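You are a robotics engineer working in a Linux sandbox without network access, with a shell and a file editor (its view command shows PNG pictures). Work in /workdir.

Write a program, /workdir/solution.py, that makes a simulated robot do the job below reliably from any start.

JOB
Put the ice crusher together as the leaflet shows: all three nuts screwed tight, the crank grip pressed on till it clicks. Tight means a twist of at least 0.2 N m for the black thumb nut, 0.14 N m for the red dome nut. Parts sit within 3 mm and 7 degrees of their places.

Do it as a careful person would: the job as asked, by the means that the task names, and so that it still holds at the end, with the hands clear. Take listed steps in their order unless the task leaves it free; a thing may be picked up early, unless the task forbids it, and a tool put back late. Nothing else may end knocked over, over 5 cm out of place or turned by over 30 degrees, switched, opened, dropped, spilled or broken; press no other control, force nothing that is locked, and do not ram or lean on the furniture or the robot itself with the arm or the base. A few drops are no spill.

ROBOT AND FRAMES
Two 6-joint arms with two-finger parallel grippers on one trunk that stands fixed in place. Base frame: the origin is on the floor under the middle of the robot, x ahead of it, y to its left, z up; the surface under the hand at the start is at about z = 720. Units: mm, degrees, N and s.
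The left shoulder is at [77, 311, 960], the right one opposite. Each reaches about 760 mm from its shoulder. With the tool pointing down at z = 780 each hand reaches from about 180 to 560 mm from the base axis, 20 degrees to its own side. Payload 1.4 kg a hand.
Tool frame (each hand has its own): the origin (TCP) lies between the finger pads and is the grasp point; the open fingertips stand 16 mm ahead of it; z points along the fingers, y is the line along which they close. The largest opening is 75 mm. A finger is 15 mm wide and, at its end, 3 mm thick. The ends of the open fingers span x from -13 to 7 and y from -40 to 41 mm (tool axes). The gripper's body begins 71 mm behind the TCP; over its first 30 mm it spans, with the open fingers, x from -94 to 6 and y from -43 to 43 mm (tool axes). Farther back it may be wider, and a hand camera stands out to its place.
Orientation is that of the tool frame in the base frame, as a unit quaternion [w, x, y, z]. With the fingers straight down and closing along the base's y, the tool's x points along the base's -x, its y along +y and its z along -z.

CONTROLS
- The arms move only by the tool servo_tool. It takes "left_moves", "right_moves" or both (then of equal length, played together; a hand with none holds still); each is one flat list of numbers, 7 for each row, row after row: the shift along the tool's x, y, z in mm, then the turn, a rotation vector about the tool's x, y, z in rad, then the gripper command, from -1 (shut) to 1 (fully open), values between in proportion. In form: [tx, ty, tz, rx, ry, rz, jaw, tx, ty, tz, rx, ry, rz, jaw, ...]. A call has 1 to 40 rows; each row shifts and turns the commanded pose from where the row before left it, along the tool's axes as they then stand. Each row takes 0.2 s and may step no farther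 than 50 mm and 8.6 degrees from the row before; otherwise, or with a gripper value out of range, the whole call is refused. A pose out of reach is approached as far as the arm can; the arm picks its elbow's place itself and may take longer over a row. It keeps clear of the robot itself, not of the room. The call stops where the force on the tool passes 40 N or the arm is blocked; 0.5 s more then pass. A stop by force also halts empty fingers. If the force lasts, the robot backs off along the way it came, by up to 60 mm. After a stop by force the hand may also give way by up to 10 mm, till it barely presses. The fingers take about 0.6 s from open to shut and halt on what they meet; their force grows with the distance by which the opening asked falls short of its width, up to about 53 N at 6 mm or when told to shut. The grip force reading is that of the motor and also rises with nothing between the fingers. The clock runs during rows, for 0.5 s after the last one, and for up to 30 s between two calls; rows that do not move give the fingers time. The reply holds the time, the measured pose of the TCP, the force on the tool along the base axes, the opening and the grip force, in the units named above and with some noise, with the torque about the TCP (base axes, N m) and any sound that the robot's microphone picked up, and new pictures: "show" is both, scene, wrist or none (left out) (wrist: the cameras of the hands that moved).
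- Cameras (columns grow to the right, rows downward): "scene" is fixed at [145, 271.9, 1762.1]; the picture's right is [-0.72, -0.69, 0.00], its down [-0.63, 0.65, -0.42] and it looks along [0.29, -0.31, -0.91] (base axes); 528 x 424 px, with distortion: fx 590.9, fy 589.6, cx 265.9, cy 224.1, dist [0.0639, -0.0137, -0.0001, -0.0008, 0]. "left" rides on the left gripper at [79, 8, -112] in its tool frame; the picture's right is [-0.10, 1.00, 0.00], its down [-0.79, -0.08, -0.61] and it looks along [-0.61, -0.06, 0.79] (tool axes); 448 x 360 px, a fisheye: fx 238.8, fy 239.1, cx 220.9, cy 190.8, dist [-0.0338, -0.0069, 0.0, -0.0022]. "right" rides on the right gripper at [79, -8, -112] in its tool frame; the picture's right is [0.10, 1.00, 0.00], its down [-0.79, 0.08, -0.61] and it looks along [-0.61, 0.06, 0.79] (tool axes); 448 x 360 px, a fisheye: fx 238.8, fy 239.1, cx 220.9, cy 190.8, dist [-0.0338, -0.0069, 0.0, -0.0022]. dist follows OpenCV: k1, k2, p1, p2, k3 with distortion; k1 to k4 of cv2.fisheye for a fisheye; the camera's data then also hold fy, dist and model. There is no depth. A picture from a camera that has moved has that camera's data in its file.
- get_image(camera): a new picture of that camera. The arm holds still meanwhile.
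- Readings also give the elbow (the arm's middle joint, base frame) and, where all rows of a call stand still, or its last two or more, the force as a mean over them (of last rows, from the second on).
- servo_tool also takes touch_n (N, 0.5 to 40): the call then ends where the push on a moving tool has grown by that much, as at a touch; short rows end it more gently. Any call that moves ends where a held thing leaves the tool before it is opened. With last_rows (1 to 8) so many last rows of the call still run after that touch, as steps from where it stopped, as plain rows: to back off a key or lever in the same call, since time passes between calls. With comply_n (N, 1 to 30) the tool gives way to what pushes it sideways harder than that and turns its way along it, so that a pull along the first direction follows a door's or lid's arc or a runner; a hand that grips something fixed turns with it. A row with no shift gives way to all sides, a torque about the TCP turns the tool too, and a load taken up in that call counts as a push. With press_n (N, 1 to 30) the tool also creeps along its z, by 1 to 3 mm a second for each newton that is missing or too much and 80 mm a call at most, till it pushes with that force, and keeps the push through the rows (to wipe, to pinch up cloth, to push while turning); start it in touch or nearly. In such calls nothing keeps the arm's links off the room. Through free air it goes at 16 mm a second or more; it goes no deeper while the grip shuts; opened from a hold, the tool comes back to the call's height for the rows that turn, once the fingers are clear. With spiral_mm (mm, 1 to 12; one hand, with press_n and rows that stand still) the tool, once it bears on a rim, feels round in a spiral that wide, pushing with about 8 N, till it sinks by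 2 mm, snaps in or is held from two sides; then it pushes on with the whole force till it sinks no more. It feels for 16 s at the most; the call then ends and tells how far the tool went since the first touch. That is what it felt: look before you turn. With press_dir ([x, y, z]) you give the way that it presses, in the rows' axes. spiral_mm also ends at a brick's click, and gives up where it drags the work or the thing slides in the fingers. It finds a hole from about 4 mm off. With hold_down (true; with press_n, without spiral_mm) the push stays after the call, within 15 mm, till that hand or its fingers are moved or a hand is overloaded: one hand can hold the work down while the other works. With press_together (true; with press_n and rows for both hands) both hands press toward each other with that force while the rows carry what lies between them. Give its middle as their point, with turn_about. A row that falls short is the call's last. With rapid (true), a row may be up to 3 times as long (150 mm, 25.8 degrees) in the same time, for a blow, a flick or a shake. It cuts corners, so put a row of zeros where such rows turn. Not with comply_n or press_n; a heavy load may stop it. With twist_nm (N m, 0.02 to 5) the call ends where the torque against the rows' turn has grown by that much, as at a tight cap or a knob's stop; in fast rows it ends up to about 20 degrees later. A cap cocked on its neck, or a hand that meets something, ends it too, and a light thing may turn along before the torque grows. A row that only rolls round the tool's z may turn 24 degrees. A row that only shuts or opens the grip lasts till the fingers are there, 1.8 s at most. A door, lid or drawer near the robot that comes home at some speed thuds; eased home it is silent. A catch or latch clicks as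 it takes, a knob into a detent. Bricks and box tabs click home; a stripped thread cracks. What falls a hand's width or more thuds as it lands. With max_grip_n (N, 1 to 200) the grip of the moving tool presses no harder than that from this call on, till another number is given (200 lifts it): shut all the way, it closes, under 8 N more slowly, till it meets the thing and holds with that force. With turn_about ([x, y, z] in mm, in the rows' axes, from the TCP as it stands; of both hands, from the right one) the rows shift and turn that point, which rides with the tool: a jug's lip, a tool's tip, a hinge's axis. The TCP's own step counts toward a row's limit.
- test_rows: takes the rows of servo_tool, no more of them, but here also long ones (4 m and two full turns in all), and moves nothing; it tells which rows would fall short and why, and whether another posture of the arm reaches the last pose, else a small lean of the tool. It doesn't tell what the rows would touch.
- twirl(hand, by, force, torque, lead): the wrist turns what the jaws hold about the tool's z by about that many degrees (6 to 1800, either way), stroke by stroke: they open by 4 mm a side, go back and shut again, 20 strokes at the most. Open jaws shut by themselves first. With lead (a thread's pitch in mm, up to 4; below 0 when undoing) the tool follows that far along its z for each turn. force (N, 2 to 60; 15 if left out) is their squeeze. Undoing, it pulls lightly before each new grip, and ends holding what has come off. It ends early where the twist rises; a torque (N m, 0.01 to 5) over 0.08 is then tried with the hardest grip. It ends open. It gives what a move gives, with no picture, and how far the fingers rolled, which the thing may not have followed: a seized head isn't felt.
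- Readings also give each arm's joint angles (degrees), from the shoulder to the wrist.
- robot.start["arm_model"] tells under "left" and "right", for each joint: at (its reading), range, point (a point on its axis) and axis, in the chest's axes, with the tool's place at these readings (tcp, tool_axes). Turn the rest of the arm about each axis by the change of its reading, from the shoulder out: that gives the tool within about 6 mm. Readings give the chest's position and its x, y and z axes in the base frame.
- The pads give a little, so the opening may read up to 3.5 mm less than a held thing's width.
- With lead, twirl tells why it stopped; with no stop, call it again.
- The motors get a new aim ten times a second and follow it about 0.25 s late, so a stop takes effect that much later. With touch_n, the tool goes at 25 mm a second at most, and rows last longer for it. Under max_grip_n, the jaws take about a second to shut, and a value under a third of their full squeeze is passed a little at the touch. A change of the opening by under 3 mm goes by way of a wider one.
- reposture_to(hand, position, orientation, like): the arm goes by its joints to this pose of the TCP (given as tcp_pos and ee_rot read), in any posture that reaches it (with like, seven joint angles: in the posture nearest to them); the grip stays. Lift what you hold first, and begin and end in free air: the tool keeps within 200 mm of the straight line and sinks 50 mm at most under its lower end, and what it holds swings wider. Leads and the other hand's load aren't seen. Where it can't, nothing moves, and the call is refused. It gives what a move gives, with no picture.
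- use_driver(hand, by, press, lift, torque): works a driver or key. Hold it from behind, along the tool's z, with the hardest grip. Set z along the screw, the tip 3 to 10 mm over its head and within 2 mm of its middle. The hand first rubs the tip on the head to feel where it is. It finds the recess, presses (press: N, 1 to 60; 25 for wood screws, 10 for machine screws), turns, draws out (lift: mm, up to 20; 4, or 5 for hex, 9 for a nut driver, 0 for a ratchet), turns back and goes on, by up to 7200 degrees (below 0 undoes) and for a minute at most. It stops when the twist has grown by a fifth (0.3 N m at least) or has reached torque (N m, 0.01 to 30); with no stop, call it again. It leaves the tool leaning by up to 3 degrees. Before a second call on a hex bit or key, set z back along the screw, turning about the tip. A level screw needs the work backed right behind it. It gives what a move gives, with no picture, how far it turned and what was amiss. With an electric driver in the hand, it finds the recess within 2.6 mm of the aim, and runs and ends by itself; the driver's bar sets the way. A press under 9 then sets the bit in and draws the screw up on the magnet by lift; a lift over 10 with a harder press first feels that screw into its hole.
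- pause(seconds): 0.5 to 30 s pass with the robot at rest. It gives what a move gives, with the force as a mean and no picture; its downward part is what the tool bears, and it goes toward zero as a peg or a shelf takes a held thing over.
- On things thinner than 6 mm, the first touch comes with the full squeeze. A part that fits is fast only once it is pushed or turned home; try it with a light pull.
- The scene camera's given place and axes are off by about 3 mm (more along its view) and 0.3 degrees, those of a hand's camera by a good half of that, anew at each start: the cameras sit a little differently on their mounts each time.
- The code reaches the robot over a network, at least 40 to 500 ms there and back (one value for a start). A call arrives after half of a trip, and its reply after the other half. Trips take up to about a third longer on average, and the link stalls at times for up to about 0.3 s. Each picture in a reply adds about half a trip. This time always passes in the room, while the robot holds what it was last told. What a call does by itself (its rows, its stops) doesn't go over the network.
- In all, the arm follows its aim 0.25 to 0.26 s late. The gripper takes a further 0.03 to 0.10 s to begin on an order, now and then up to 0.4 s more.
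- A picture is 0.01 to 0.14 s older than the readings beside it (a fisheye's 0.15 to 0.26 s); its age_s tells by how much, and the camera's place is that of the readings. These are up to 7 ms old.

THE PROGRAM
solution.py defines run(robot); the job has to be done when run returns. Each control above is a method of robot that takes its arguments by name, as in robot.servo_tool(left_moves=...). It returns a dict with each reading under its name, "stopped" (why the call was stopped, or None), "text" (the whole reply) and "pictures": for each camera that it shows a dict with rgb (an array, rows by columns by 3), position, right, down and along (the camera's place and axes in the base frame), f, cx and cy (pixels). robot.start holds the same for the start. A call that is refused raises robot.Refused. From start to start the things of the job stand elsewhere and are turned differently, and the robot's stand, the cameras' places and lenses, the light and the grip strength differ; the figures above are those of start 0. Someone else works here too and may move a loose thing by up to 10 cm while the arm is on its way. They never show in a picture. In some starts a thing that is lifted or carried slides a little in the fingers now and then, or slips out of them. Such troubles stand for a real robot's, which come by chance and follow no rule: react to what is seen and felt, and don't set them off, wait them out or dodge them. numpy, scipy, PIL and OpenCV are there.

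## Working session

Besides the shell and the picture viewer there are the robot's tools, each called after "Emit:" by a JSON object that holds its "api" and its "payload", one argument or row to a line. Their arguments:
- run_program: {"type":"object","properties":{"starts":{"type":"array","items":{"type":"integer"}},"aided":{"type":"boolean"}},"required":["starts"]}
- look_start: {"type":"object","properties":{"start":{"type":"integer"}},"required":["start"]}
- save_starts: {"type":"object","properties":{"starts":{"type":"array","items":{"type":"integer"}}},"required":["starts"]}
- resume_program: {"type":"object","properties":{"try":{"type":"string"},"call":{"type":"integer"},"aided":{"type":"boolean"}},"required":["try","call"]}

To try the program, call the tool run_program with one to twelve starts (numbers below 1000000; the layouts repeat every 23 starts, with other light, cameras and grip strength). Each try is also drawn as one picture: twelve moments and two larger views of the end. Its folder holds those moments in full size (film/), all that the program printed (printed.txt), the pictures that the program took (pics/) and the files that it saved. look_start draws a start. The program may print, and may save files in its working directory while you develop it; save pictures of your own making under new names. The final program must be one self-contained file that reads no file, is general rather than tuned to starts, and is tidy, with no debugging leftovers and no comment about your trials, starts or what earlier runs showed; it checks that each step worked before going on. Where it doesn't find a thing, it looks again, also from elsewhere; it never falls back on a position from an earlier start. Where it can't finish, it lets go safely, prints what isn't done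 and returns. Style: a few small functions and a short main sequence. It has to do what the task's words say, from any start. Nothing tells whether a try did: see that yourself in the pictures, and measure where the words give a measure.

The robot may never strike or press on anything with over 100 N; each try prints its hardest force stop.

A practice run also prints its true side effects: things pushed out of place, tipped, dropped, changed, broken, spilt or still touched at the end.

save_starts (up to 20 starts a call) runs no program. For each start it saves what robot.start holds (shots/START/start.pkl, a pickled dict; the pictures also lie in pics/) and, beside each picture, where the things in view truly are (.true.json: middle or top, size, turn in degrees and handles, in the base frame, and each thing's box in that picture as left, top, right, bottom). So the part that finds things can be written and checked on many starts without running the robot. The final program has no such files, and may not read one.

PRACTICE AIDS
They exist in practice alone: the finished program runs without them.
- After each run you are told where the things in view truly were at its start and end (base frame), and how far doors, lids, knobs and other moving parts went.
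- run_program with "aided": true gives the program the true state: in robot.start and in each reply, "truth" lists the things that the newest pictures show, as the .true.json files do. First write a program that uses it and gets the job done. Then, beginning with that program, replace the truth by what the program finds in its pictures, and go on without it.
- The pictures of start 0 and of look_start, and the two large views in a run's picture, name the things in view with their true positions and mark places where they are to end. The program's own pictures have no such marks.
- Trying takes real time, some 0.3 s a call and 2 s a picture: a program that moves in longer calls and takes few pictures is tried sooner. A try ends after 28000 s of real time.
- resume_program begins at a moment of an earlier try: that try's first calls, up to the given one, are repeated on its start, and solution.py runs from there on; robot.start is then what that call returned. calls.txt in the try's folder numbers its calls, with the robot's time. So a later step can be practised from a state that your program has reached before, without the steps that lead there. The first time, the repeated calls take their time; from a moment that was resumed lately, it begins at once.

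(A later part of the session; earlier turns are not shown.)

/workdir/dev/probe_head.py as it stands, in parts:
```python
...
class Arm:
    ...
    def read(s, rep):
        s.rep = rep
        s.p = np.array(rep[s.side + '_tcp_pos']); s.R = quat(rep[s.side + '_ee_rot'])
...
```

View /workdir/tmp/m.png

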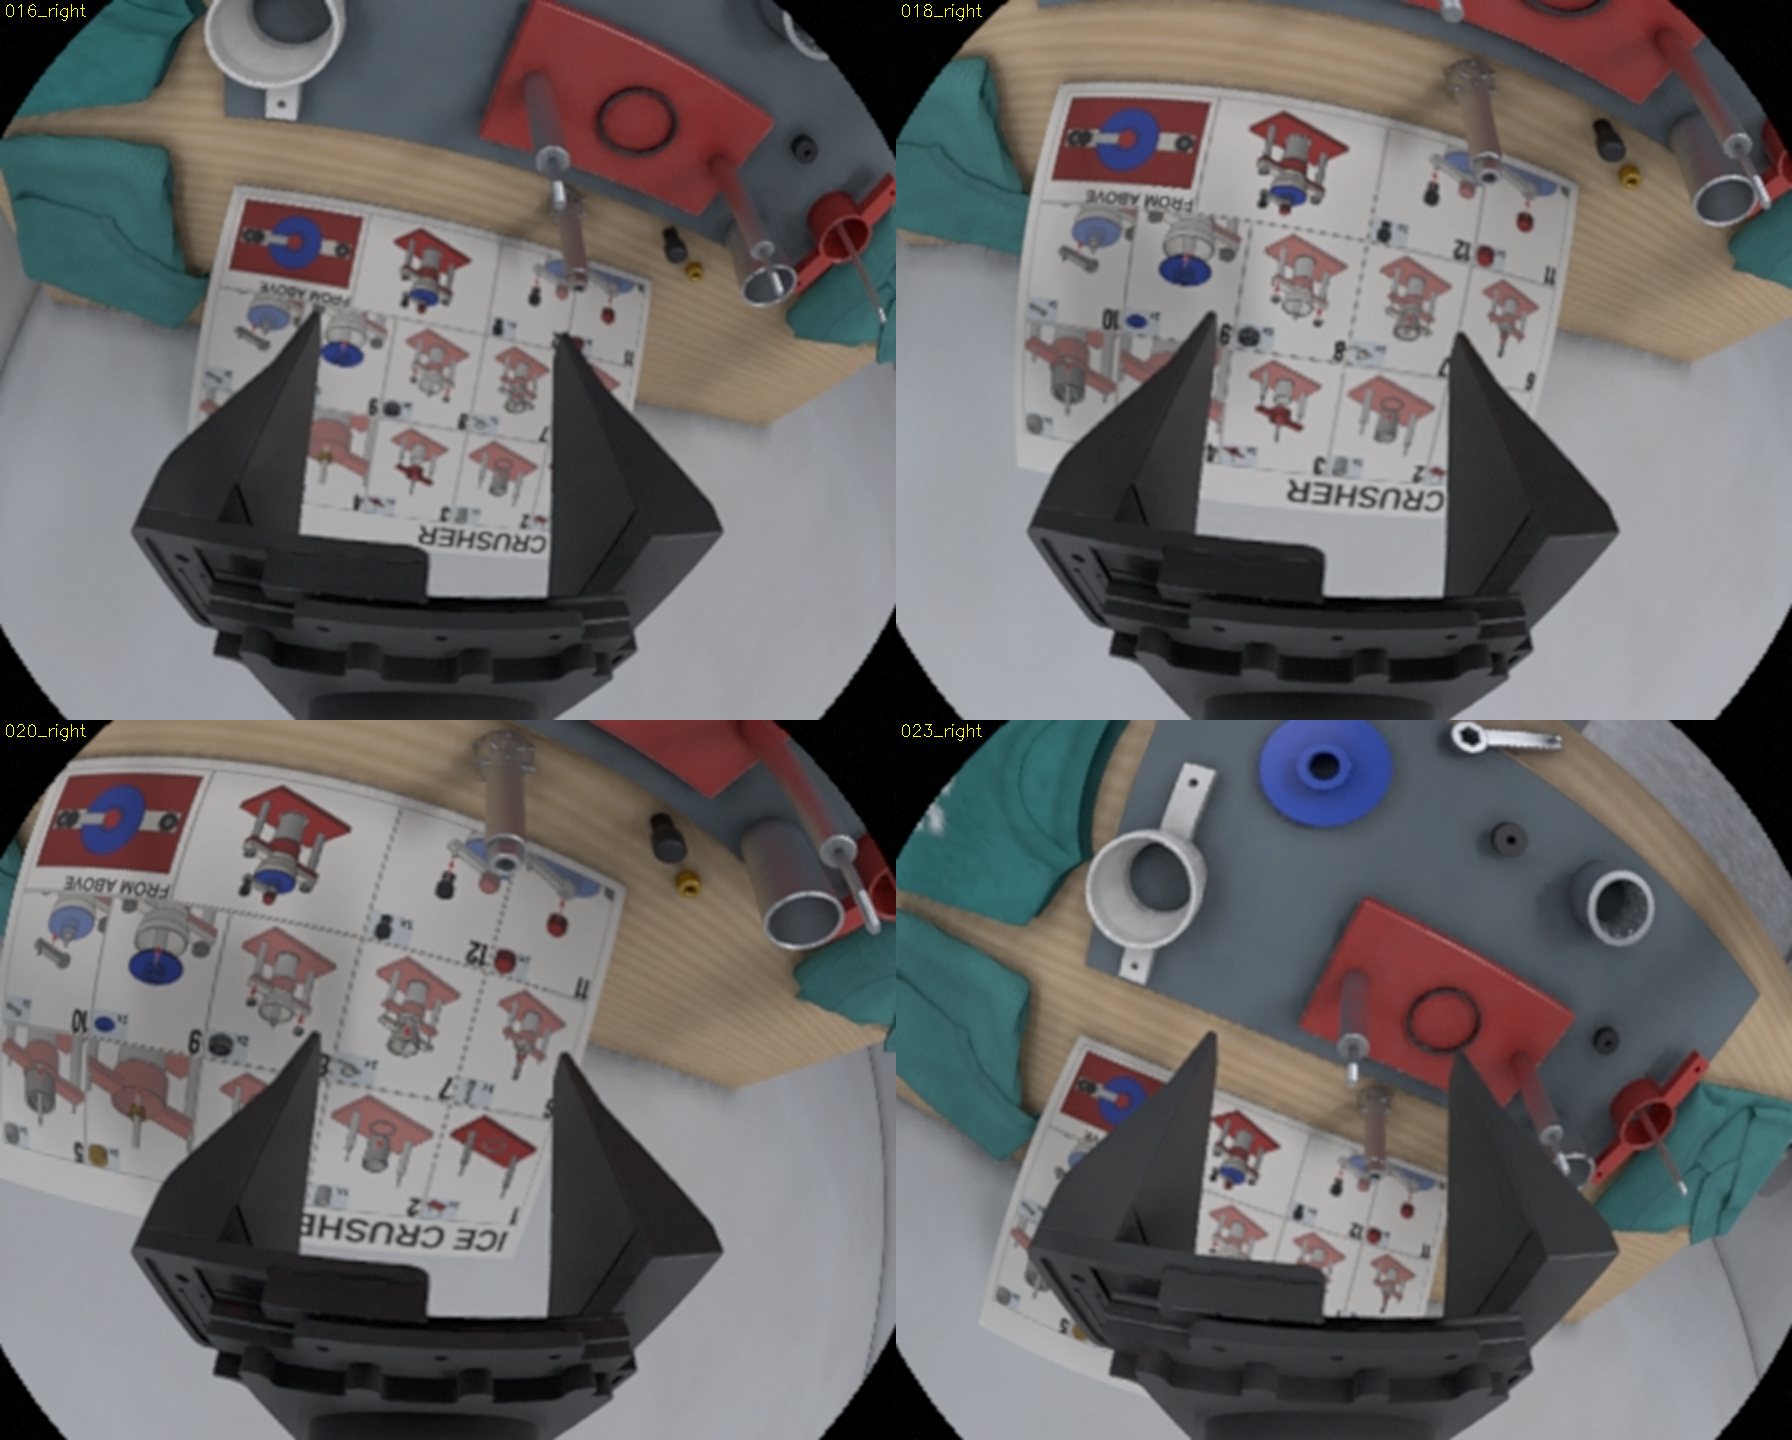

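```bash
cd /workdir; python3 -c "
import pickle
L=pickle.load(open('runs/003_start0/log.pkl','rb'))
for r in L[-5:]:
    print(r.keys(), list(r['pictures']), r['truth'][:2], r.get('taken'))
print(L[1]['truth'][:2])
print({k:v for k,v in L[-2]['pictures']['right'].items() if k!='rgb'})
"; head -c 900 shots/0/pics/000_right.true.json
python3 - <<'EOF'
import pickle, numpy as np
for i in range(0,40):
    s=pickle.load(open(f'/workdir/shots/{i}/start.pkl','rb'))
    p=s['pictures']
    print(i, s['chest position'], s['left_tcp_pos'], s['right_tcp_pos'], s['left_width'], 'scene',p['scene']['position'],p['scene']['f'], 'L',p['left']['f'],p['left']['cx'],p['left']['model'],p['left']['rgb'].shape, 'R',p['right']['f'],p['right']['cy'])
EOF
```

```text
dict_keys(['stopped', 'text', 'time_s', 'left_tcp_pos', 'left_ee_rot', 'left_contact_force', 'left_moment', 'left_width', 'left_grip_force', 'left_joint angles', 'left_elbow', 'right_tcp_pos', 'right_ee_rot', 'right_contact_force', 'right_moment', 'right_width', 'right_grip_force', 'right_joint angles', 'right_elbow', "right joints allow a turn about the tool's z of", 'chest position', 'chest axes', 'truth', 'pictures']) [] [{'name': 'crusher stand', 'centre': [482.0, 14.0, 803.0], 'size': [200.0, 120.0, 147.0], 'yaw': -90.0, 'tilt': 0, 'foot_top_z': [729.0, 876.0]}, {'name': 'steel catch cup', 'centre': [540.0, 184.0, 763.0], 'size': [58.0, 57.0, 68.0], 'yaw': 3.0, 'tilt': 0, 'foot_top_z': [729.0, 797.0]}] None
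dict_keys(['stopped', 'text', 'taken', 'truth', 'pictures']) ['right'] [{'name': 'crusher stand', 'centre': [482.0, 14.0, 803.0], 'size': [200.0, 120.0, 147.0], 'yaw': -90.0, 'tilt': 0, 'foot_top_z': [729.0, 876.0]}, {'name': 'steel catch cup', 'centre': [540.0, 184.0, 763.0], 'size': [58.0, 57.0, 68.0], 'yaw': 3.0, 'tilt': 0, 'foot_top_z': [729.0, 797.0]}] 
dict_keys(['stopped', 'text', 'time_s', 'left_tcp_pos', 'left_ee_rot', 'left_contact_force', 'left_moment', 'left_width', 'left_grip_force', 'left_joint angles', 'left_elbow', 'right_tcp_pos', 'right_ee_rot', 'right_contact_force', 'right_moment', 'right_width', 'right_grip_force', 'right_joint angles', 'right_elbow', 'right hand out of reach, approached as far as the arm can', "right joints allow a turn about the tool's z of", 'chest position', 'chest axes', 'truth', 'pictures']) [] [{'name': 'crusher stand', 'centre': [482.0, 14.0, 803.0], 'size': [200.0, 120.0, 147.0], 'yaw': -90.0, 'tilt': 0, 'foot_top_z': [729.0, 876.0]}, {'name': 'steel catch cup', 'centre': [540.0, 184.0, 763.0], 'size': [58.0, 57.0, 68.0], 'yaw': 3.0, 'tilt': 0, 'foot_top_z': [729.0, 797.0]}] None
dict_keys(['stopped', 'text', 'taken', 'truth', 'pictures']) ['right'] [{'name': 'crusher stand', 'centre': [482.0, 14.0, 803.0], 'size': [200.0, 120.0, 147.0], 'yaw': -90.0, 'tilt': 0, 'foot_top_z': [729.0, 876.0]}, {'name': 'steel catch cup', 'centre': [540.0, 184.0, 763.0], 'size': [58.0, 57.0, 68.0], 'yaw': 3.0, 'tilt': 0, 'foot_top_z': [729.0, 797.0]}] 
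dict_keys(['stopped', 'text', 'taken', 'truth', 'pictures']) ['scene'] [{'name': 'crusher stand', 'centre': [482.0, 14.0, 803.0], 'size': [200.0, 120.0, 147.0], 'yaw': -90.0, 'tilt': 0, 'foot_top_z': [729.0, 876.0]}, {'name': 'steel catch cup', 'centre': [540.0, 184.0, 763.0], 'size': [58.0, 57.0, 68.0], 'yaw': 3.0, 'tilt': 0, 'foot_top_z': [729.0, 797.0]}] 
[{'name': 'crusher stand', 'centre': [482.0, 14.0, 803.0], 'size': [200.0, 120.0, 147.0], 'yaw': -90.0, 'tilt': 0, 'foot_top_z': [729.0, 876.0]}, {'name': 'steel catch cup', 'centre': [540.0, 184.0, 763.0], 'size': [58.0, 57.0, 68.0], 'yaw': 3.0, 'tilt': 0, 'foot_top_z': [729.0, 797.0]}]
{'position': array([ 341.2, -125.5, 1072.7]), 'right': array([-0.4399,  0.898 , -0.0124]), 'down': array([0.6581, 0.3317, 0.6759]), 'along': array([ 0.611 ,  0.2892, -0.7368]), 'f': 238.8, 'cx': 220.9, 'cy': 190.8, 'fy': 239.1, 'dist': array([-0.0338, -0.0069,  0.    , -0.0022]), 'model': 'fisheye', 'age_s': 0.196}
{"time_s": 0.0, "things": [{"name": "crusher stand", "centre": [482.0, 14.0, 803.0], "size": [200.0, 120.0, 147.0], "yaw": -90.0, "tilt": 0, "foot_top_z": [729.0, 876.0], "box": [270, 150, 399, 257]}, {"name": "steel catch cup", "centre": [540.0, 184.0, 763.0], "size": [58.0, 57.0, 68.0], "yaw": 3.0, "tilt": 0, "foot_top_z": [729.0, 797.0], "box": [371, 204, 407, 248]}, {"name": "red mill housing", "centre": [467.0, 259.0, 792.0], "size": [182.0, 68.0, 126.0], "yaw": 0.0, "tilt": 0, "foot_top_z": [729.0, 855.0], "box": [402, 154, 445, 234]}, {"name": "brass bush", "centre": [618.0, 175.0, 726.0], "size": [20.0, 20.0, 12.0], "yaw": -36.0, "tilt": 0, "foot_top_z": [720.0, 732.0], "box": [360, 233, 370, 243]}, {"name": "toothed ring", "centre": [326.0, 73.0, 748.0], "size": [59.0, 59.0, 39.0], "yaw": 4.0, "tilt": 0, "foot_top_z":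 [729.0, 768.0], "box": [362, 90, 408, 139]}, {"name": "toothe0 [-0.1, 0.0, 960.0] [259.3, 465.8, 1014.6] [350.6, -178.1, 954.9] 74.9 scene [ 145.   271.9 1762.1] 590.9 L 238.8 220.9 fisheye (360, 448, 3) R 238.8 190.8
1 [0.1, 0.0, 960.1] [278.9, 440.5, 985.7] [289.5, -164.3, 977.4] 75.0 scene [  44.4  439.4 1609.1] 459.5 L 238.8 220.9 fisheye (360, 448, 3) R 238.8 190.8
2 [-0.1, -0.0, 959.9] [320.3, 84.0, 955.7] [372.2, -206.3, 954.5] 75.0 scene [ -33.5  934.3 1557.9] 590.9 L 238.8 220.9 fisheye (360, 448, 3) R 238.8 190.8
3 [-0.0, 0.1, 959.9] [267.8, -32.4, 958.3] [256.6, -300.7, 1019.1] 74.8 scene [ 811.1  645.5 1506. ] 590.9 L 238.8 220.9 fisheye (360, 448, 3) R 238.8 190.8
4 [-0.0, 0.1, 960.1] [311.4, 118.9, 955.9] [306.8, -124.9, 955.7] 74.9 scene [ 243.8 -820.  1240.4] 427.6 L 238.8 220.9 fisheye (360, 448, 3) R 238.8 190.8
5 [0.2, -0.1, 960.0] [314.2, 109.3, 955.4] [306.9, -125.5, 955.2] 75.0 scene [ 234.3  635.6 1451.6] 570.9 L 238.8 220.9 fisheye (360, 448, 3) R 238.8 190.8
6 [0.1, -0.1, 960.0] [270.4, -32.3, 959.0] [288.1, -313.9, 991.0] 75.1 scene [ 731.9  372.8 1396.7] 465.2 L 238.8 220.9 fisheye (360, 448, 3) R 238.8 190.8
7 [-0.1, 0.1, 960.0] [315.4, 346.5, 955.0] [302.8, -345.3, 1005.3] 75.0 scene [ 689.8  558.6 1436.5] 590.9 L 238.8 220.9 fisheye (360, 448, 3) R 238.8 190.8
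8 [-0.1, -0.1, 960.0] [270.9, 32.7, 957.5] [356.5, -308.5, 955.8] 75.1 scene [ 645.8  683.2 1373.1] 507.4 L 238.8 220.9 fisheye (360, 448, 3) R 238.8 190.8
9 [0.0, -0.0, 960.3] [315.5, 102.6, 956.0] [334.9, -206.8, 954.6] 75.0 scene [ 319.5 -624.6 1525.8] 542.8 L 238.8 220.9 fisheye (360, 448, 3) R 238.8 190.8
10 [0.2, 0.2, 960.1] [315.1, 98.8, 955.3] [294.4, -155.0, 1024.9] 75.1 scene [ 236.5 -723.4 1183.3] 518.9 L 238.8 220.9 fisheye (360, 448, 3) R 238.8 190.8
11 [0.0, 0.0, 960.0] [274.2, 446.1, 1008.6] [377.2, -232.4, 954.8] 75.1 scene [ 226.2  104.2 1790.5] 446.1 L 238.8 220.9 fisheye (360, 448, 3) R 238.8 190.8
12 [0.0, -0.1, 960.1] [305.3, 379.2, 954.3] [313.4, -340.6, 954.5] 75.0 scene [   -2.3 -1378.7  1772.5] 590.9 L 238.8 220.9 fisheye (360, 448, 3) R 238.8 190.8
13 [0.1, 0.0, 960.2] [266.0, 64.6, 1002.8] [292.4, -157.6, 1022.0] 75.2 scene [ 155.5  836.1 1804.5] 590.9 L 238.8 220.9 fisheye (360, 448, 3) R 238.8 190.8
14 [0.1, -0.1, 959.9] [322.6, 94.1, 954.2] [345.5, -189.0, 954.9] 74.9 scene [ 273.3  604.9 1415.8] 564.3 L 238.8 220.9 fisheye (360, 448, 3) R 238.8 190.8
15 [0.1, 0.0, 960.0] [311.6, 114.0, 978.2] [309.3, -119.0, 955.9] 75.3 scene [ 146.7  693.4 1509.6] 485.2 L 238.8 220.9 fisheye (360, 448, 3) R 238.8 190.8
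16 [0.2, -0.0, 959.9] [314.7, 103.0, 955.4] [374.6, -249.9, 954.6] 74.8 scene [ 311.   681.9 1402. ] 590.9 L 238.8 220.9 fisheye (360, 448, 3) R 238.8 190.8
17 [0.1, 0.2, 960.1] [264.6, -53.4, 959.3] [316.0, -349.4, 1027.6] 75.1 scene [ 586.9  790.8 1501.3] 590.9 L 238.8 220.9 fisheye (360, 448, 3) R 238.8 190.8
18 [-0.1, 0.2, 960.0] [321.7, 229.0, 953.7] [267.7, -33.7, 955.5] 75.0 scene [  10.4  922.2 1613. ] 590.9 L 238.8 220.9 fisheye (360, 448, 3) R 238.8 190.8
19 [-0.1, 0.1, 960.0] [307.2, 124.8, 1002.5] [350.3, -180.7, 955.3] 75.1 scene [ 317.5 -136.4 1762.7] 528.2 L 238.8 220.9 fisheye (360, 448, 3) R 238.8 190.8
20 [-0.1, -0.1, 959.8] [272.0, 18.8, 956.0] [308.9, -326.9, 954.1] 75.0 scene [ 739.2  449.9 1441.4] 525.1 L 238.8 220.9 fisheye (360, 448, 3) R 238.8 190.8
21 [0.0, 0.2, 959.8] [304.1, 125.6, 956.8] [329.3, -215.9, 982.8] 75.0 scene [  83.4  660.5 1402.4] 480.7 L 238.8 220.9 fisheye (360, 448, 3) R 238.8 190.8
22 [0.0, -0.0, 960.1] [307.0, 125.2, 955.1] [280.7, -180.1, 996.5] 75.1 scene [  -10.8 -1198.4  1797. ] 590.9 L 238.8 220.9 fisheye (360, 448, 3) R 238.8 190.8
23 [-0.0, 0.0, 959.8] [306.2, 134.2, 954.6] [254.8, -94.0, 1019.8] 74.9 scene [ 258.2 -578.1 1500.7] 535.2 L 238.8 220.9 fisheye (360, 448, 3) R 238.8 190.8
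24 [-0.1, 0.0, 959.8] [317.9, 107.0, 954.5] [353.2, -172.1, 954.6] 74.8 scene [  18.3  852.7 1700.3] 590.9 L 238.8 220.9 fisheye (360, 448, 3) R 238.8 190.8
25 [-0.1, 0.0, 959.9] [307.0, 126.4, 993.1] [327.7, -217.7, 954.2] 75.0 scene [  47.   616.1 1409.9] 510.1 L 238.8 220.9 fisheye (360, 448, 3) R 238.8 190.8
26 [0.0, -0.1, 959.9] [265.8, -52.8, 958.3] [264.2, -342.7, 953.8] 75.0 scene [ 814.9  249.2 1384.9] 529.3 L 238.8 220.9 fisheye (360, 448, 3) R 238.8 190.8
27 [0.0, -0.1, 960.1] [261.6, 461.7, 1003.1] [307.3, -123.9, 994.2] 75.0 scene [ 275.6 -692.8 1442.8] 431.3 L 238.8 220.9 fisheye (360, 448, 3) R 238.8 190.8
28 [0.2, -0.1, 959.9] [316.9, 97.8, 955.7] [356.3, -166.3, 955.4] 74.8 scene [ 249.1 -107.9 1732.5] 410.8 L 238.8 220.9 fisheye (360, 448, 3) R 238.8 190.8
29 [0.2, -0.0, 960.1] [271.0, -8.7, 958.3] [313.7, -378.8, 954.9] 74.7 scene [ 539.1  446.8 1396.3] 483.5 L 238.8 220.9 fisheye (360, 448, 3) R 238.8 190.8
30 [0.1, -0.1, 959.9] [266.4, -44.3, 958.4] [308.7, -330.7, 954.3] 75.0 scene [ 679.   295.7 1479.4] 493.1 L 238.8 220.9 fisheye (360, 448, 3) R 238.8 190.8
31 [0.0, -0.2, 960.1] [271.1, 26.2, 957.5] [355.9, -317.8, 955.6] 75.0 scene [ 658.   704.2 1331.3] 497.4 L 238.8 220.9 fisheye (360, 448, 3) R 238.8 190.8
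32 [0.0, 0.1, 960.1] [316.3, 108.1, 955.0] [346.6, -186.5, 954.5] 74.9 scene [   5.5   25.2 2040. ] 590.9 L 238.8 220.9 fisheye (360, 448, 3) R 238.8 190.8
33 [0.1, 0.0, 960.1] [284.1, 431.8, 955.7] [271.6, -193.7, 1021.8] 75.2 scene [ -31.1 -851.8 1521.1] 590.9 L 238.8 220.9 fisheye (360, 448, 3) R 238.8 190.8
34 [0.2, -0.1, 960.0] [309.3, 120.5, 955.1] [351.6, -176.7, 954.9] 74.9 scene [ 139.2  691.4 1358.4] 562.2 L 238.8 220.9 fisheye (360, 448, 3) R 238.8 190.8
35 [-0.2, 0.1, 960.1] [306.0, 380.1, 953.3] [298.7, -257.3, 954.2] 74.8 scene [ 211.8   86.8 1833.6] 395.6 L 238.8 220.9 fisheye (360, 448, 3) R 238.8 190.8
36 [0.0, 0.1, 960.0] [321.0, 84.6, 955.7] [291.1, -160.1, 998.8] 74.5 scene [ 372.6  744.9 1407.6] 432.1 L 238.8 220.9 fisheye (360, 448, 3) R 238.8 190.8
37 [0.0, 0.0, 960.0] [284.4, 427.9, 954.5] [366.6, -213.6, 954.9] 75.0 scene [-8.0000e-01 -1.1702e+03  1.7968e+03] 590.9 L 238.8 220.9 fisheye (360, 448, 3) R 238.8 190.8
38 [-0.1, 0.0, 959.9] [305.2, 137.3, 1008.5] [347.9, -183.0, 955.6] 74.9 scene [ 119.4 1086.7 1586.6] 590.9 L 238.8 220.9 fisheye (360, 448, 3) R 238.8 190.8
39 [0.1, 0.1, 960.1] [306.4, 128.4, 954.6] [355.5, -168.9, 955.2] 75.1 scene [  88.7  913.6 1624.4] 590.9 L 238.8 220.9 fisheye (360, 448, 3) R 238.8 190.8
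```

```bash
cd /workdir; cat > dev/boxfit.py <<'EOF'
import pickle, json, numpy as np, itertools
from scipy.spatial.transform import Rotation as Rot
from scipy.optimize import least_squares
np.set_printoptions(precision=2, suppress=True, linewidth=200)
def rot(v): return Rot.from_rotvec(v).as_matrix()
def quat(q): return Rot.from_quat([q[1], q[2], q[3], q[0]]).as_matrix()
def proj(pic,R,c,P):
    X=(P-c)@R
    d=pic['dist']
    if pic['model']=='fisheye':
        r=np.hypot(X[:,0],X[:,1]); t=np.arctan2(r,X[:,2]); t2=t*t
        k=t*(1+t2*(d[0]+t2*(d[1]+t2*(d[2]+t2*d[3]))))/r
        x,y=X[:,0]*k,X[:,1]*k
    else:
        x,y=X[:,0]/X[:,2],X[:,1]/X[:,2]; r2=x*x+y*y; k=1+r2*(d[0]+r2*(d[1]+r2*d[4]))
        x,y=x*k+2*d[2]*x*y+d[3]*(r2+2*x*x), y*k+d[2]*(r2+2*y*y)+2*d[3]*x*y
    return np.c_[x*pic['f']+pic['cx'],y*pic['fy']+pic['cy']]
S=np.array(list(itertools.product([-.5,.5],repeat=3)))
def fit(pic,things):
    R0=np.c_[pic['right'],pic['down'],pic['along']]; c0=pic['position']
    T=[t for t in things if t.get('tilt')==0 and max(t['size'])<210]
    if len(T)<4: return None
    P=np.vstack([(S*t['size'])@rot([0,0,np.radians(t['yaw'])]).T+t['centre'] for t in T])
    B=np.array([t['box'] for t in T])
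    def f(x):
        u=proj(pic,rot(x[3:6]/57.3)@R0,c0+x[:3],P).reshape(-1,8,2)
        return (np.c_[u.min(1),u.max(1)]-B-x[6]-np.array([-1,-1,1,1])*x[7]).ravel() if False else np.r_[(np.c_[u.min(1),u.max(1)]-B-np.array([-1,-1,1,1])*x[6]).ravel(), x[:3]*0.01]
    r=least_squares(f,np.zeros(7),loss='soft_l1',f_scale=0.5)
    return r.x, np.sqrt(np.mean(r.fun**2)), len(T), rot(r.x[3:6]/57.3), c0
if __name__=='__main__':
  for i in range(40):
    s=pickle.load(open(f'/workdir/shots/{i}/start.pkl','rb'))
    out=f'{i:2d} '
    for cam in ('scene','left','right'):
        r=fit(s['pictures'][cam],json.load(open(f'/workdir/shots/{i}/pics/000_{cam}.true.json'))['things'])
        if r is None: continue
        x,e,n,dR,c0=r
        if cam!='scene':
            tcp=np.array(s[cam+'_tcp_pos']); dt=c0+x[:3]+dR@(tcp-c0)-tcp
        else: dt=x[:3]
        out+=f'| {cam[0]} d{np.round(dt,1)} r{np.round(x[3:6],1)} e{e:.1f} n{n} '
    print(out)
EOF
python3 dev/boxfit.py
```

```text
Traceback (most recent call last):
  File "/workdir/dev/boxfit.py", line 35, in <module>
    r=fit(s['pictures'][cam],json.load(open(f'/workdir/shots/{i}/pics/000_{cam}.true.json'))['things'])
  File "/workdir/dev/boxfit.py", line 24, in fit
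    B=np.array([t['box'] for t in T])
                ~^^^^^^^
KeyError: 'box'
```

```bash
cd /workdir; sed -i "s/if t.get('tilt')==0 and/if 'box' in t and t.get('tilt')==0 and/" dev/boxfit.py; python3 dev/boxfit.py
```

```text
 0 | s d[46.1 16.3 54.1] r[-0.2  2.8 -0.1] e5.9 n12 | l d[-55.9   0.2  23.1] r[ 3.7 -2.8  2.7] e8.2 n10 | r d[-4.1  5.8 12.4] r[-5.6  1.4 -1.6] e6.2 n11 
 1 | s d[ 18.  -23.7  53.6] r[1.6 2.2 0.6] e7.5 n11 | l d[-6.7  9.2 11.6] r[ 2.6 -2.8  1. ] e5.8 n12 | r d[-1.8  5.1 18.2] r[-1.6  0.4  0.5] e6.8 n12 
 2 | s d[ 7.4 26.7 70.1] r[ 1.4  1.1 -0.4] e6.6 n12 | l d[-25.1   9.7  -4.9] r[ 2.5 -4.6  2.3] e10.3 n11 | r d[-36.9  13.   15. ] r[-3.9 -9.1 -3.4] e5.8 n11 
 3 | s d[ 6.3  5.5 27.9] r[ 0.7 -0.1  0.2] e2.7 n13 | l d[ 1.   4.8 -1.6] r[2.9 0.2 0.9] e2.7 n11 | r d[-22.6  16.   -3.7] r[-4.6 -9.2  0.4] e4.8 n12 
 4 | s d[ 11.3 -14.9  22.8] r[-0.5  0.1  0.3] e3.7 n11 | l d[-16.1  13.4   7.7] r[ 0.2 -1.3 -3.2] e8.8 n11 | r d[-28.3   5.9  10.5] r[-4.4 -5.6  1.1] e7.2 n10 
 5 | s d[-2.7 -6.4 41.4] r[ 1.5 -0.1 -0.1] e13.7 n10 | l d[-31.9  -1.9  12.8] r[-0.8 -7.   2.6] e10.3 n10 | r d[-33.5   0.7  -3.8] r[-0.3 -5.7 -3.3] e6.3 n9 
 6 | s d[ 7.2  2.4 25.3] r[ 0.6 -0.1  0.2] e3.9 n12 | l d[ -8.3  13.5 -15.2] r[ 3.6 -1.6  1.8] e9.0 n10 | r d[-3.8 17.9  9.8] r[-3.3  2.6 -0.2] e7.5 n11 
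 7 | s d[ 0.4 19.  20.4] r[ 0.1 -0.4  0.1] e4.9 n12 | l d[0.6 0.5 1.3] r[ 0.5 -2.2  2.5] e4.3 n9 | r d[14.8 14.3 33.8] r[-3.3  6.1  1.2] e7.6 n12 
 8 | s d[ 8.9 19.  51.6] r[ 1.  -0.8 -0.1] e4.0 n11 | l d[-19.1   2.6  -8.5] r[-0.8 -6.1  0.7] e5.0 n10 | r d[-30.5  26.7  51.6] r[-5.8 -2.3 -0.9] e10.2 n10 
 9 | s d[-21.3  18.5  48.5] r[-2.5 -1.4 -0.4] e14.5 n12 | l d[-23.1  16.3   3.1] r[ 1.3 -2.6 -0.5] e7.0 n12 | r d[ 4.7 -2.3  2.3] r[-1.7  1.5  2.2] e6.0 n13 
10 | s d[ 13.  -16.8  14.3] r[0.6 0.5 1.4] e3.5 n11 | l d[ -1.6 -12.   17.6] r[-0.3 -3.1  0.8] e9.7 n10 | r d[15.9  3.1 18.8] r[ 0.7  1.1 -2.4] e6.3 n10 
11 | s d[ 85.  -62.4  39.8] r[ 3.2  4.8 -0.2] e3.3 n13 | l d[-24.6  -0.8  22.9] r[2.3 0.3 3. ] e2.3 n10 | r d[-29.7   8.5  -1.5] r[-0.5 -6.9 -0.4] e4.6 n11 
12 | s d[  4.8 -25.3  37.6] r[-0.9  0.6  0.5] e7.1 n13 | l d[-14.3  -1.3  16.3] r[ 1.3 -2.9  0.2] e9.3 n13 | r d[-15.1   2.8  19.6] r[-3.  -5.3 -1.4] e5.1 n12 
13 | s d[-10.3   7.9  23.7] r[ 0.1 -0.2 -0. ] e4.1 n13 | l d[-4.7 22.8  1.7] r[-0.6 -0.8 -6.3] e11.3 n13 | r d[-6.7 19.8  6.9] r[-0.7 -4.3 -2.9] e5.8 n13 
14 | s d[-12.5  -6.7  54.7] r[ 2.3 -0.2  0.3] e8.1 n11 | l d[-3.5 -0.3  2. ] r[-3.2 -1.4  2.6] e9.0 n11 | r d[ 7.6 -0.1 13.1] r[-3.7  6.5  2.9] e5.8 n11 
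15 | s d[-36.6 -21.5  53.3] r[ 3.1 -1.7  0.1] e6.1 n13 | l d[-33.2  -0.3  -7.4] r[-0.3 -7.7 -2.5] e11.9 n11 | r d[-20.4   8.6 -14.9] r[-0.2 -8.4  1.3] e8.2 n12 
16 | s d[-5.2  3.6 44.6] r[ 1.7 -0.3 -0.3] e5.5 n12 | l d[-25.2  -7.9   7.7] r[-0.5 -4.4  2.2] e8.3 n10 | r d[-3.4  7.2 26.5] r[-3.6 -0.   1.7] e6.1 n11 
17 | s d[16.4 23.9  4.7] r[-0.5  0.1 -0.4] e3.6 n13 | l d[-0.4 10.9 -0.3] r[2.9 1.2 1. ] e11.1 n12 | r d[-12.   17.1  10.3] r[-1.9 -1.9 -1.6] e5.4 n11 
18 | s d[-14.7  14.3  34.1] r[ 0.7 -0.1  0.3] e12.6 n11 | l d[-30.6 -14.7  14.6] r[ 1.6 -9.   4. ] e6.1 n10 | r d[-4.3  3.  -2.1] r[-3.5 -3.7 -1.5] e9.4 n11 
19 | s d[ 19.2 110.2  40.2] r[-5.9  1.4 -1. ] e8.7 n10 | l d[-3.1 17.4 -2.4] r[-2.4 -0.1 -3.3] e14.5 n10 | r d[-18.3  12.9   5.4] r[-0.3 -5.5  1.2] e4.3 n11 
20 | s d[ 7.9 16.6 -3.5] r[-0.6  0.7  0.3] e4.5 n12 | l d[-4.  -8.2 -7.7] r[-1.8 -4.1 -2.9] e6.5 n10 | r d[ 4.1  7.2 30.4] r[-5.4  1.4  1. ] e14.2 n12 
21 | s d[-8.  24.  67.3] r[1.3 1.  0.4] e4.7 n12 | l d[-3.3 -6.3  4.3] r[-1.9 -5.2 -0.1] e10.5 n11 | r d[-12.9   4.4   2.7] r[ 1.  -2.3 -0.4] e6.1 n11 
22 | s d[-15.1 -18.3  34.9] r[-0.7 -0.7  0.4] e4.1 n10 | l d[ 4.9  5.5 15.2] r[ 0.5  0.6 -1.9] e7.6 n9 | r d[-38.4   0.2  -2.8] r[  1.3 -10.1  -1.5] e5.7 n8 
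23 | s d[ 7.4 36.4 69.5] r[-4.4  0.5  1.3] e5.8 n12 | l d[-2.9 13.5  3.1] r[-1.9 -2.3 -1.7] e12.3 n11 | r d[-18.    4.5  -2.8] r[-6.8 -2.7 -1.9] e7.0 n10 
24 | s d[-18.7  -4.8  61.7] r[ 1.9 -0.3  0.2] e7.9 n12 | l d[-9.5 -0.5 -0.3] r[-3.2 -5.9  0.9] e11.5 n11 | r d[ 0.7  5.2 12.7] r[-1.6  1.6  0.4] e7.3 n12 
25 | s d[-3.8 18.2 67.4] r[1.6 1.5 0.2] e8.8 n12 | l d[-27.4   2.6  -4.6] r[ 3.3 -3.5  2.7] e6.9 n11 | r d[-23.3  10.8  11.7] r[-4.3 -5.6 -3. ] e5.6 n11 
26 | s d[ 9.2  1.6 22.8] r[ 0.9 -0.3 -0.1] e3.5 n13 | l d[1.  4.9 5.7] r[3.  0.4 1.1] e4.9 n12 | r d[-23.8   4.6  -2.5] r[-3.8 -9.5  0.3] e6.1 n11 
27 | s d[ 12.1 -16.6  26.2] r[-0.1  0.4  0.6] e6.6 n11 | l d[-34.9   0.2  11.3] r[-1.  -3.1 -2.1] e9.2 n10 | r d[-34.7   9.6  10.5] r[-4.3 -6.2  0.9] e7.8 n10 
28 | s d[ -0.  146.9  41.5] r[-8.3 -0.2 -0.8] e15.1 n9 | l d[-28.3  -3.8  10.4] r[-0.8 -6.4  2.7] e8.7 n10 | r d[-26.8   9.5  14.6] r[-1.4 -2.7 -4. ] e6.4 n10 
29 | s d[ 8.7  6.9 25.2] r[0.7 1.  0.1] e5.5 n12 | l d[-7.7 13.2 -4.8] r[4.4 0.2 1.4] e12.0 n10 | r d[-27.6  32.4  19.1] r[-5.4 -1.8 -0.4] e11.4 n11 
30 | s d[-18.2 -17.2  58.7] r[ 2.5 -1.7  0.2] e4.6 n12 | l d[-11.5  -8.2  -2.5] r[-1.8 -2.4  2.6] e8.6 n11 | r d[ 1.3 20.9 24.4] r[-4.3  3.   0.8] e13.7 n12 
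31 | s d[12.9 25.3 52.8] r[ 1.2 -0.   0.1] e3.7 n11 | l d[-17.3   0.5 -12.7] r[-0.2 -6.1  0.7] e4.8 n10 | r d[-25.5  22.9  43.4] r[-4.4 -2.9 -0.9] e8.1 n10 
32 | s d[92.  33.4 55.9] r[-1.3  4.4  0.1] e14.3 n13 | l d[-17.2  16.8  -1. ] r[ 1.2 -2.6 -0.1] e7.6 n12 | r d[ 3.5 -2.   4.7] r[-2.2  1.6  2.2] e6.3 n13 
33 | s d[  5.1 -13.6  40.5] r[-1.   0.7  0.4] e8.3 n11 | l d[-13.5  -3.7  23.7] r[ 3.8 -2.1  1.8] e8.2 n10 | r d[ 6.   5.8 12.9] r[-0.1 -1.1 -2.7] e5.8 n10 
34 | s d[-4.7 20.4 14.4] r[-0.5  0.3  0.2] e6.6 n12 | l d[-14.3  -0.   -5. ] r[ 2.  -4.   1.8] e11.8 n12 | r d[-24.8   5.9  -5.6] r[-0.4 -6.1  0.1] e3.8 n11 
35 | s d[75.4  0.3 47.8] r[-0.2  3.9  0.2] e3.7 n13 | l d[-9.9 -2.6 17.1] r[ 2.  -2.3  0.4] e9.7 n13 | r d[-31.5  11.   -2.2] r[ -1.4 -10.2  -1.4] e4.7 n11 
36 | s d[ 9.7 -1.9 32.3] r[ 1.1  0.4 -0.1] e2.1 n13 | l d[-2.2 18.1  4.5] r[-0.1 -0.3 -6.3] e11.2 n13 | r d[-10.8  15.2  11.3] r[-0.4 -4.7 -2.4] e5.6 n12 
37 | s d[ -2.9 -14.5  33.4] r[-0.4  0.1 -0.1] e4.3 n12 | l d[-12.1  -2.5  19.6] r[ 1.4 -2.8  4.3] e10.0 n12 | r d[ 8.1  0.9 14.8] r[-3.2  5.9  2.7] e5.7 n12 
38 | s d[-26.2  11.2  72.4] r[ 2.5 -1.1  0.2] e2.6 n13 | l d[-14.    5.6   2.3] r[-1.4 -3.3 -2. ] e6.5 n11 | r d[-9.5 -0.7 -8.3] r[ 0.7 -4.9  1.5] e4.8 n13 
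39 | s d[-29.8  11.8  40.5] r[ 0.7 -0.5  0.3] e3.9 n12 | l d[-17.9   1.7  -3.6] r[-2.9 -4.1  1.9] e12.2 n11 | r d[-3.3  8.   5.5] r[-2.1 -1.4  1.7] e6.7 n11 
```

```bash
cd /workdir; python3 - <<'EOF'
import re
s=open('dev/boxfit.py').read()
s=s.replace("max(t['size'])<210]","max(t['size'])<99 and abs(t['size'][0]-t['size'][1])<3 and 'rotor' not in t['name']]")
s=s.replace("(S*t['size'])@rot","(C*t['size']*([1,1,1] if 'lid' not in t['name'] else [1,1,.15])-(0 if 'lid' not in t['name'] else np.array([0,0,7])))@rot")
s=s.replace("def fit(","a=np.arange(24)*np.pi/12; C=np.vstack([np.c_[np.cos(a),np.sin(a),a*0+z]*.5 for z in (-1,1)])\ndef fit(")
s=s.replace("reshape(-1,8,2)","reshape(-1,48,2)").replace("x[:3]*0.01","x[:3]*0.05")
open('dev/boxfit.py','w').write(s)
EOF
python3 dev/boxfit.py
```

```text
 0 | s d[-0.6  2.4 -3.1] r[ 0.1 -0.2  0. ] e0.7 n8 | l d[-14.2   6.8  13.9] r[2.4 0.8 0.3] e1.9 n6 | r d[-3.4 -2.3 -2.7] r[-3.5  1.7 -1.4] e1.4 n8 
 1 | s d[-1.   1.5 -0.4] r[-0.2  0.2 -0.1] e0.4 n7 | l d[-2.1  8.6 -6.4] r[ 1.6 -3.5  0.7] e1.5 n8 | r d[-3.2 -0.1  0.2] r[-0.1 -0.7  0.3] e1.2 n8 
 2 | s d[ 4.2 -0.9 11. ] r[0.4 0.4 0. ] e0.6 n7 | l d[ 0.9  5.5 -2.5] r[3.1 2.3 2.5] e2.1 n6 | r d[-3.7  5.5  4.9] r[-2.1 -2.  -2. ] e1.8 n6 
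 3 | s d[ 5.7 -2.9  4.6] r[0.3 0.3 0.2] e0.5 n8 | l d[ 0.6  5.3 -5. ] r[ 3.4 -0.4  0.3] e2.4 n7 | r d[-2.2 -4.5 -7.9] r[-0.7 -5.6  1.2] e1.8 n7 
 4 | s d[4.2 3.2 0.1] r[-0.  -0.  -0.1] e0.7 n6 | l d[ 0.8  4.  -0.5] r[ 2.1  2.7 -2.8] e1.4 n6 | r d[-5.7 -6.2 -0. ] r[-1.9 -0.1  1.5] e0.4 n5 
 5 | s d[ 1.  -1.9  0.5] r[-0.2 -0.1 -0. ] e4.4 n5 | l d[ 3.5 -8.8  8.5] r[0.7 1.4 3.7] e1.8 n5 | r d[ 4.8 -3.6 -3.6] r[ 0.6  4.4 -3.6] e0.8 n4 
 6 | s d[10.8 -9.4 -0.6] r[0.5 0.9 0.2] e0.6 n7 | l d[ 5.5  6.  -3.9] r[5.7 1.2 0.8] e2.3 n6 | r d[ 1.6  0.6 -3.8] r[0.3 2.9 0.8] e1.2 n6 
 7 | s d[-3.8  5.4 -8.3] r[-0.4 -0.1  0.1] e0.7 n7 | l d[ 4.4 -0.2 -7. ] r[ 0.  -1.6  2.5] e0.7 n5 | r d[-2.3  2.  -2. ] r[0.4 1.4 0.8] e2.5 n7 
 8 | s d[-3.8 -1.1 -2.9] r[-0.3 -0.4 -0. ] e0.6 n6 | l d[-24.4  -5.6 -14.8] r[ 1.1 -7.   0.1] e2.9 n5 | r d[-11.8   5.9   3.4] r[ 0.2  2.3 -0.8] e3.5 n5 
 9 | s d[-0.8  3.7 -5.2] r[-0.1 -0.2 -0.3] e4.9 n7 | l d[-4.  12.5 -1. ] r[2.1 2.  0.3] e1.6 n7 | r d[ 0.  -2.4 -3.5] r[-1.6  0.5  1.9] e1.5 n8 
10 | s d[ 2.  -4.5  1.7] r[0.8 0.2 0.4] e0.8 n6 | l d[ -4.4 -19.7   3.7] r[ 0.5 -4.1  0.9] e1.3 n5 | r d[ 0.9 -0.8 -6.2] r[ 1.9 -2.2 -2.7] e0.5 n5 
11 | s d[-0.5 -0.8  2. ] r[-0.1  0.3 -0.1] e0.6 n8 | l d[ 1.2 -1.1 -2.5] r[0.5 2.3 1.9] e0.7 n6 | r d[-1.1  0.   1.7] r[0.7 0.2 0.7] e1.1 n6 
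12 | s d[ 7.  -4.4  3.2] r[-0.3  0.9 -0. ] e0.6 n8 | l d[-2.3 -4.6 -4. ] r[-0.1 -1.6 -0.1] e1.3 n8 | r d[ 4.6 -2.3  2.6] r[-0.5 -1.5 -0.9] e1.3 n7 
13 | s d[-0.  -4.5 -8.6] r[-0.2  0.1 -0.1] e1.6 n8 | l d[ 5.4  3.5 -1.9] r[ 2.3  0.7 -5.3] e1.5 n8 | r d[ 0.4  9.  -3.6] r[ 1.5 -3.3 -3.1] e1.0 n8 
14 | s d[  0.3   4.3 -11.1] r[-0.7  0.2  0.1] e5.5 n6 | l d[-4.  -3.4 -2.3] r[-2.6 -1.3  2.8] e1.9 n6 | r d[ 1.5 -4.8  2. ] r[-2.7  4.6  3.2] e1.1 n7 
15 | s d[ 0.   1.1 -6.6] r[-0.1 -0.1 -0.2] e4.5 n8 | l d[-1.4 -2.2  0.9] r[-0.3 -0.4 -1.4] e1.4 n6 | r d[ 3.2  3.6 -6.7] r[ 0.3 -2.3  1.9] e0.7 n7 
16 | s d[ 6.2  0.5 -6.6] r[-0.3  0.5 -0.1] e3.6 n8 | l d[-9.2 -2.2 -2.9] r[-2.  -1.6  1.7] e1.4 n6 | r d[-6.5 -0.6 -1.5] r[-0.4 -1.   1.4] e2.1 n7 
17 | s d[ 4.1 -0.2  2.2] r[0.1 0.  0. ] e0.7 n8 | l d[ 2.8  9.8 -0.5] r[3.3 1.7 0.6] e2.1 n7 | r d[-6.8  2.1 -4.4] r[ 1.2 -1.2 -1.7] e1.7 n7 
18 | s d[ 3.8  4.3 -2.6] r[ 0.1  0.1 -0.1] e0.7 n6 | l d[ 1.1 -9.1  9.6] r[ 1.1 -2.6  2.8] e2.0 n5 | r d[ 7.7 -6.4 -9.6] r[-1.4 -1.  -0.8] e1.0 n6 
19 | s d[4.7 9.8 4. ] r[-0.5  0.3  0.1] e1.3 n6 | l d[ 1.1 -1.5  0.9] r[ 0.9  0.9 -2.2] e1.0 n6 | r d[ 2.4  3.6 -5.5] r[ 1.8 -2.3  2.2] e1.8 n7 
20 | s d[-0.3 -1.9 -6. ] r[0.1 0.2 0. ] e0.5 n7 | l d[ -1.4 -14.1  -2. ] r[-0.1 -3.  -3.5] e2.8 n6 | r d[-3.1  0.5 -1.9] r[-2.2 -1.7  0.5] e3.4 n7 
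21 | s d[-7.1  5.  -5.9] r[-0.5 -0.2  0.5] e0.7 n7 | l d[ -3.1 -17.8  -7.1] r[ 0.1 -5.8  0.8] e2.1 n6 | r d[-2.4  1.3 -2.5] r[ 1.5 -0.  -0.4] e1.3 n6 
22 | s d[ 0.5 -3.   0.5] r[ 0.  -0.   0.1] e1.4 n6 | l d[ 2.7 -2.7  6.5] r[ 2.3  0.1 -1.2] e1.1 n5 | r d[1.  6.9 4.7] r[-0.6 -1.7 -1.1] e0.6 n4 
23 | s d[ 1.1 -0.7 -6.7] r[-0.1  0.3  0.4] e0.6 n8 | l d[ 1.1 -0.7  2. ] r[ 1.3 -1.5 -0.9] e1.6 n7 | r d[  5.9 -13.   -3.7] r[-3.4  2.  -1.3] e1.6 n6 
24 | s d[-0.2 -1.5  4.4] r[ 0.3 -0.1  0.1] e0.8 n8 | l d[ -2.7 -10.8  -2.3] r[-1.2 -4.5  1.2] e3.5 n7 | r d[-5.9  0.9 -6.4] r[ 0.1 -0.6 -0.2] e2.0 n8 
25 | s d[0.5 0.6 2.9] r[0.2 0.4 0.3] e1.8 n7 | l d[-2.   3.3 -3.1] r[3.2 2.  2.6] e2.1 n6 | r d[ 0.5  1.2 -2.2] r[-1.6 -1.2 -1.8] e1.3 n6 
26 | s d[2.4 1.1 3.5] r[ 0.4 -0.   0.2] e1.1 n8 | l d[-0.3  4.6  0.3] r[ 3.5 -0.6  0.4] e4.9 n8 | r d[-1.7 -7.5 -2.2] r[-0.8 -4.2  0.6] e1.0 n6 
27 | s d[  3.8  -5.2 -14.2] r[0.9 0.4 0.1] e0.8 n6 | l d[ 0.8 -2.9 -4.4] r[-2.2  1.8 -2.9] e0.6 n5 | r d[-5.3 -0.8  2. ] r[-2.2 -0.   1.5] e0.6 n5 
28 | s d[-0.4  1.1 -3.2] r[-0.4 -0.3 -0.3] e0.4 n5 | l d[ 6.6 -8.6  3.3] r[0.1 1.9 3.3] e1.8 n5 | r d[-2.8 -0.8 -1.1] r[ 1.2  3.1 -3.5] e0.7 n5 
29 | s d[ 6.9 -7.4  0.9] r[ 0.4  0.7 -0.3] e3.5 n7 | l d[ 1.6  9.  -0.3] r[5.5 1.7 0.8] e2.0 n6 | r d[-4.7  6.3 -1.4] r[0.5 2.1 1.1] e1.0 n6 
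30 | s d[-12.2   0.3   0.4] r[-0.  -0.5  0.3] e0.8 n7 | l d[ -6.8 -10.5  -1.9] r[-1.3 -1.6  2.3] e2.7 n7 | r d[-0.2  2.6 -0.3] r[0.9 1.4 1. ] e2.7 n7 
31 | s d[-2.2  2.4  5.8] r[0.1 0.1 0.1] e0.8 n6 | l d[-27.7  -3.7 -19.3] r[ 1.1 -8.1  0.1] e2.9 n5 | r d[-13.3   8.3   5.3] r[-0.   0.5 -0.9] e3.7 n5 
32 | s d[-2.   2.   5.3] r[ 0.1  0.2 -0.1] e2.3 n8 | l d[ 2.8 12.1 -5. ] r[2.1 2.4 0.6] e1.9 n7 | r d[-3.7 -6.2 -5.2] r[-1.2 -0.2  1.9] e1.4 n8 
33 | s d[ 7.1 -5.9 -4. ] r[ 0.2  0.4 -0. ] e0.6 n6 | l d[7.3 3.9 3.8] r[ 2.5 -2.7 -0.3] e0.9 n5 | r d[ 2.9  0.7 -3.2] r[ 1.2 -1.9 -2.9] e0.4 n5 
34 | s d[ 1.8  3.  -0.9] r[-0.1 -0.1 -0.1] e1.2 n7 | l d[ 3.4  5.4 -6.1] r[ 1.2 -0.2  1.4] e0.9 n7 | r d[1.7 0.7 1.6] r[0.2 1.  0.4] e0.9 n6 
35 | s d[-0.8  4.   1.4] r[-0.5 -0.1  0.3] e0.5 n8 | l d[-1.3 -1.9  1.5] r[ 0.6 -1.7 -0.1] e1.5 n8 | r d[2.7 2.6 0.2] r[ 0.  -1.3 -1.4] e1.4 n7 
36 | s d[ 6.5 -2.  -4.4] r[-0.4  0.4  0.1] e0.5 n8 | l d[ 3.9  7.5 -2.1] r[ 1.5  0.6 -5.6] e1.3 n8 | r d[0.7 7.2 1.8] r[ 1.4 -2.7 -3.1] e1.2 n7 
37 | s d[ 0.4 -2.   2.2] r[ 0.  -0.1 -0.1] e0.5 n7 | l d[  4.7   3.1 -10.3] r[-1.2 -2.5  2.9] e1.5 n7 | r d[-0.7 -2.1  1.3] r[-2.3  3.3  3. ] e1.6 n7 
38 | s d[-5.3  1.7 -1.1] r[ 0.3 -0.4  0.4] e0.6 n8 | l d[ 5.   2.7 -2.8] r[-1.  -0.1 -1.4] e0.8 n6 | r d[ 1.5 -0.5 -5.1] r[ 0.1 -2.5  1.9] e0.9 n8 
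39 | s d[-2.3  0.5 -2.4] r[-0.4  0.3 -0. ] e0.6 n8 | l d[-6.1 -4.9 -0.1] r[-1.2 -1.1  2.2] e1.5 n7 | r d[ 1.   1.2 -2.3] r[-0.6 -0.3  1.8] e1.7 n8 
```

```bash
cd /workdir; cat > dev/kin0.py <<'EOF'
import pickle, numpy as np
from scipy.spatial.transform import Rotation as Rot
np.set_printoptions(precision=2, suppress=True, linewidth=200)
def rot(v): return Rot.from_rotvec(v).as_matrix()
def quat(q): return Rot.from_quat([q[1], q[2], q[3], q[0]]).as_matrix()
J=[0,1,3,4,5,6]
def zero_model(m):
    P=np.array(m['point'])[J]+[0,0,960]; A=np.array(m['axis'])[J]; A/=np.linalg.norm(A,axis=1)[:,None]
    t=np.array(m['tcp'])+[0,0,960]; R=np.array(m['tool_axes']).T; q=np.radians(m['at'])[J]
    for i in range(5,-1,-1):
        Q=rot(-A[i]*q[i]); t=P[i]+Q@(t-P[i]); R=Q@R
        P[i+1:]=P[i]+(P[i+1:]-P[i])@Q.T; A[i+1:]=A[i+1:]@Q.T
    return P,A,t,R
if __name__=='__main__':
  for i in (0,3,11):
    s=pickle.load(open(f'/workdir/shots/{i}/start.pkl','rb'))
    for side in ('left','right'):
        P,A,t,R=zero_model(s['arm_model'][side]); print(i,side,P.ravel(),'\n  ',A.ravel(),t,R.ravel())
EOF
python3 dev/kin0.py
```

```text
0 left [  60.    300.    919.1    79.94  299.96  960.     80.04  300.   1224.04   20.05  299.99 1468.99  -19.47  299.96 1542.95   20.06  264.62 1542.95] 
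   [ 0.  0. -1. -0.  1.  0. -0.  1. -0. -0.  1. -0. -1. -0. -0. -0.  1. -0.] [  64.08  133.59 1542.98] [ 1. -0.  0.  0.  0. -1.  0.  1.  0.]
0 right [  60.   -300.    919.1    79.99 -299.94  960.     79.98 -300.   1224.03   20.03 -299.95 1469.03  -19.53 -299.97 1543.01   20.04 -264.65 1543.05] 
   [ 0.  0.  1.  0.  1.  0.  0.  1. -0.  0.  1. -0.  1. -0. -0. -0.  1. -0.] [  64.02 -133.73 1543.01] [ 1.  0. -0. -0. -0.  1.  0. -1. -0.]
3 left [  60.    300.    919.1    79.98  299.99  960.     79.99  299.98 1223.97   19.94  299.94 1468.98  -19.62  300.   1543.03   19.87  264.75 1543.01] 
   [ 0.  0. -1.  0.  1.  0.  0.  1. -0.  0.  1.  0. -1. -0. -0. -0.  1. -0.] [  63.92  133.76 1543.03] [ 1. -0.  0.  0. -0. -1.  0.  1.  0.]
3 right [  60.   -300.    919.1    80.   -300.02  960.     80.02 -299.99 1223.99   19.98 -299.99 1468.95  -19.5  -300.03 1542.96   20.02 -264.75 1542.94] 
   [ 0.  0.  1.  0.  1.  0.  0.  1. -0.  0.  1.  0.  1. -0.  0.  0.  1. -0.] [  63.98 -133.77 1542.89] [ 1. -0.  0. -0. -0.  1. -0. -1. -0.]
11 left [  60.    300.    919.1    79.97  299.95  960.     80.03  299.93 1224.03   20.05  299.94 1469.    -19.42  300.06 1542.94   20.03  264.7  1542.9 ] 
   [ 0.  0. -1.  0.  1.  0.  0.  1. -0.  0.  1. -0. -1.  0. -0.  0.  1. -0.] [  64.07  133.68 1542.95] [ 1. -0. -0.  0. -0. -1.  0.  1.  0.]
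11 right [  60.   -300.    919.1    80.03 -300.02  960.     80.01 -300.   1223.98   20.   -299.98 1468.94  -19.51 -299.96 1542.92   19.97 -264.64 1543.01] 
   [ 0.  0.  1. -0.  1.  0. -0.  1. -0. -0.  1. -0.  1.  0. -0.  0.  1.  0.] [  64.01 -133.64 1542.93] [ 1. -0.  0.  0.  0.  1. -0. -1.  0.]
```

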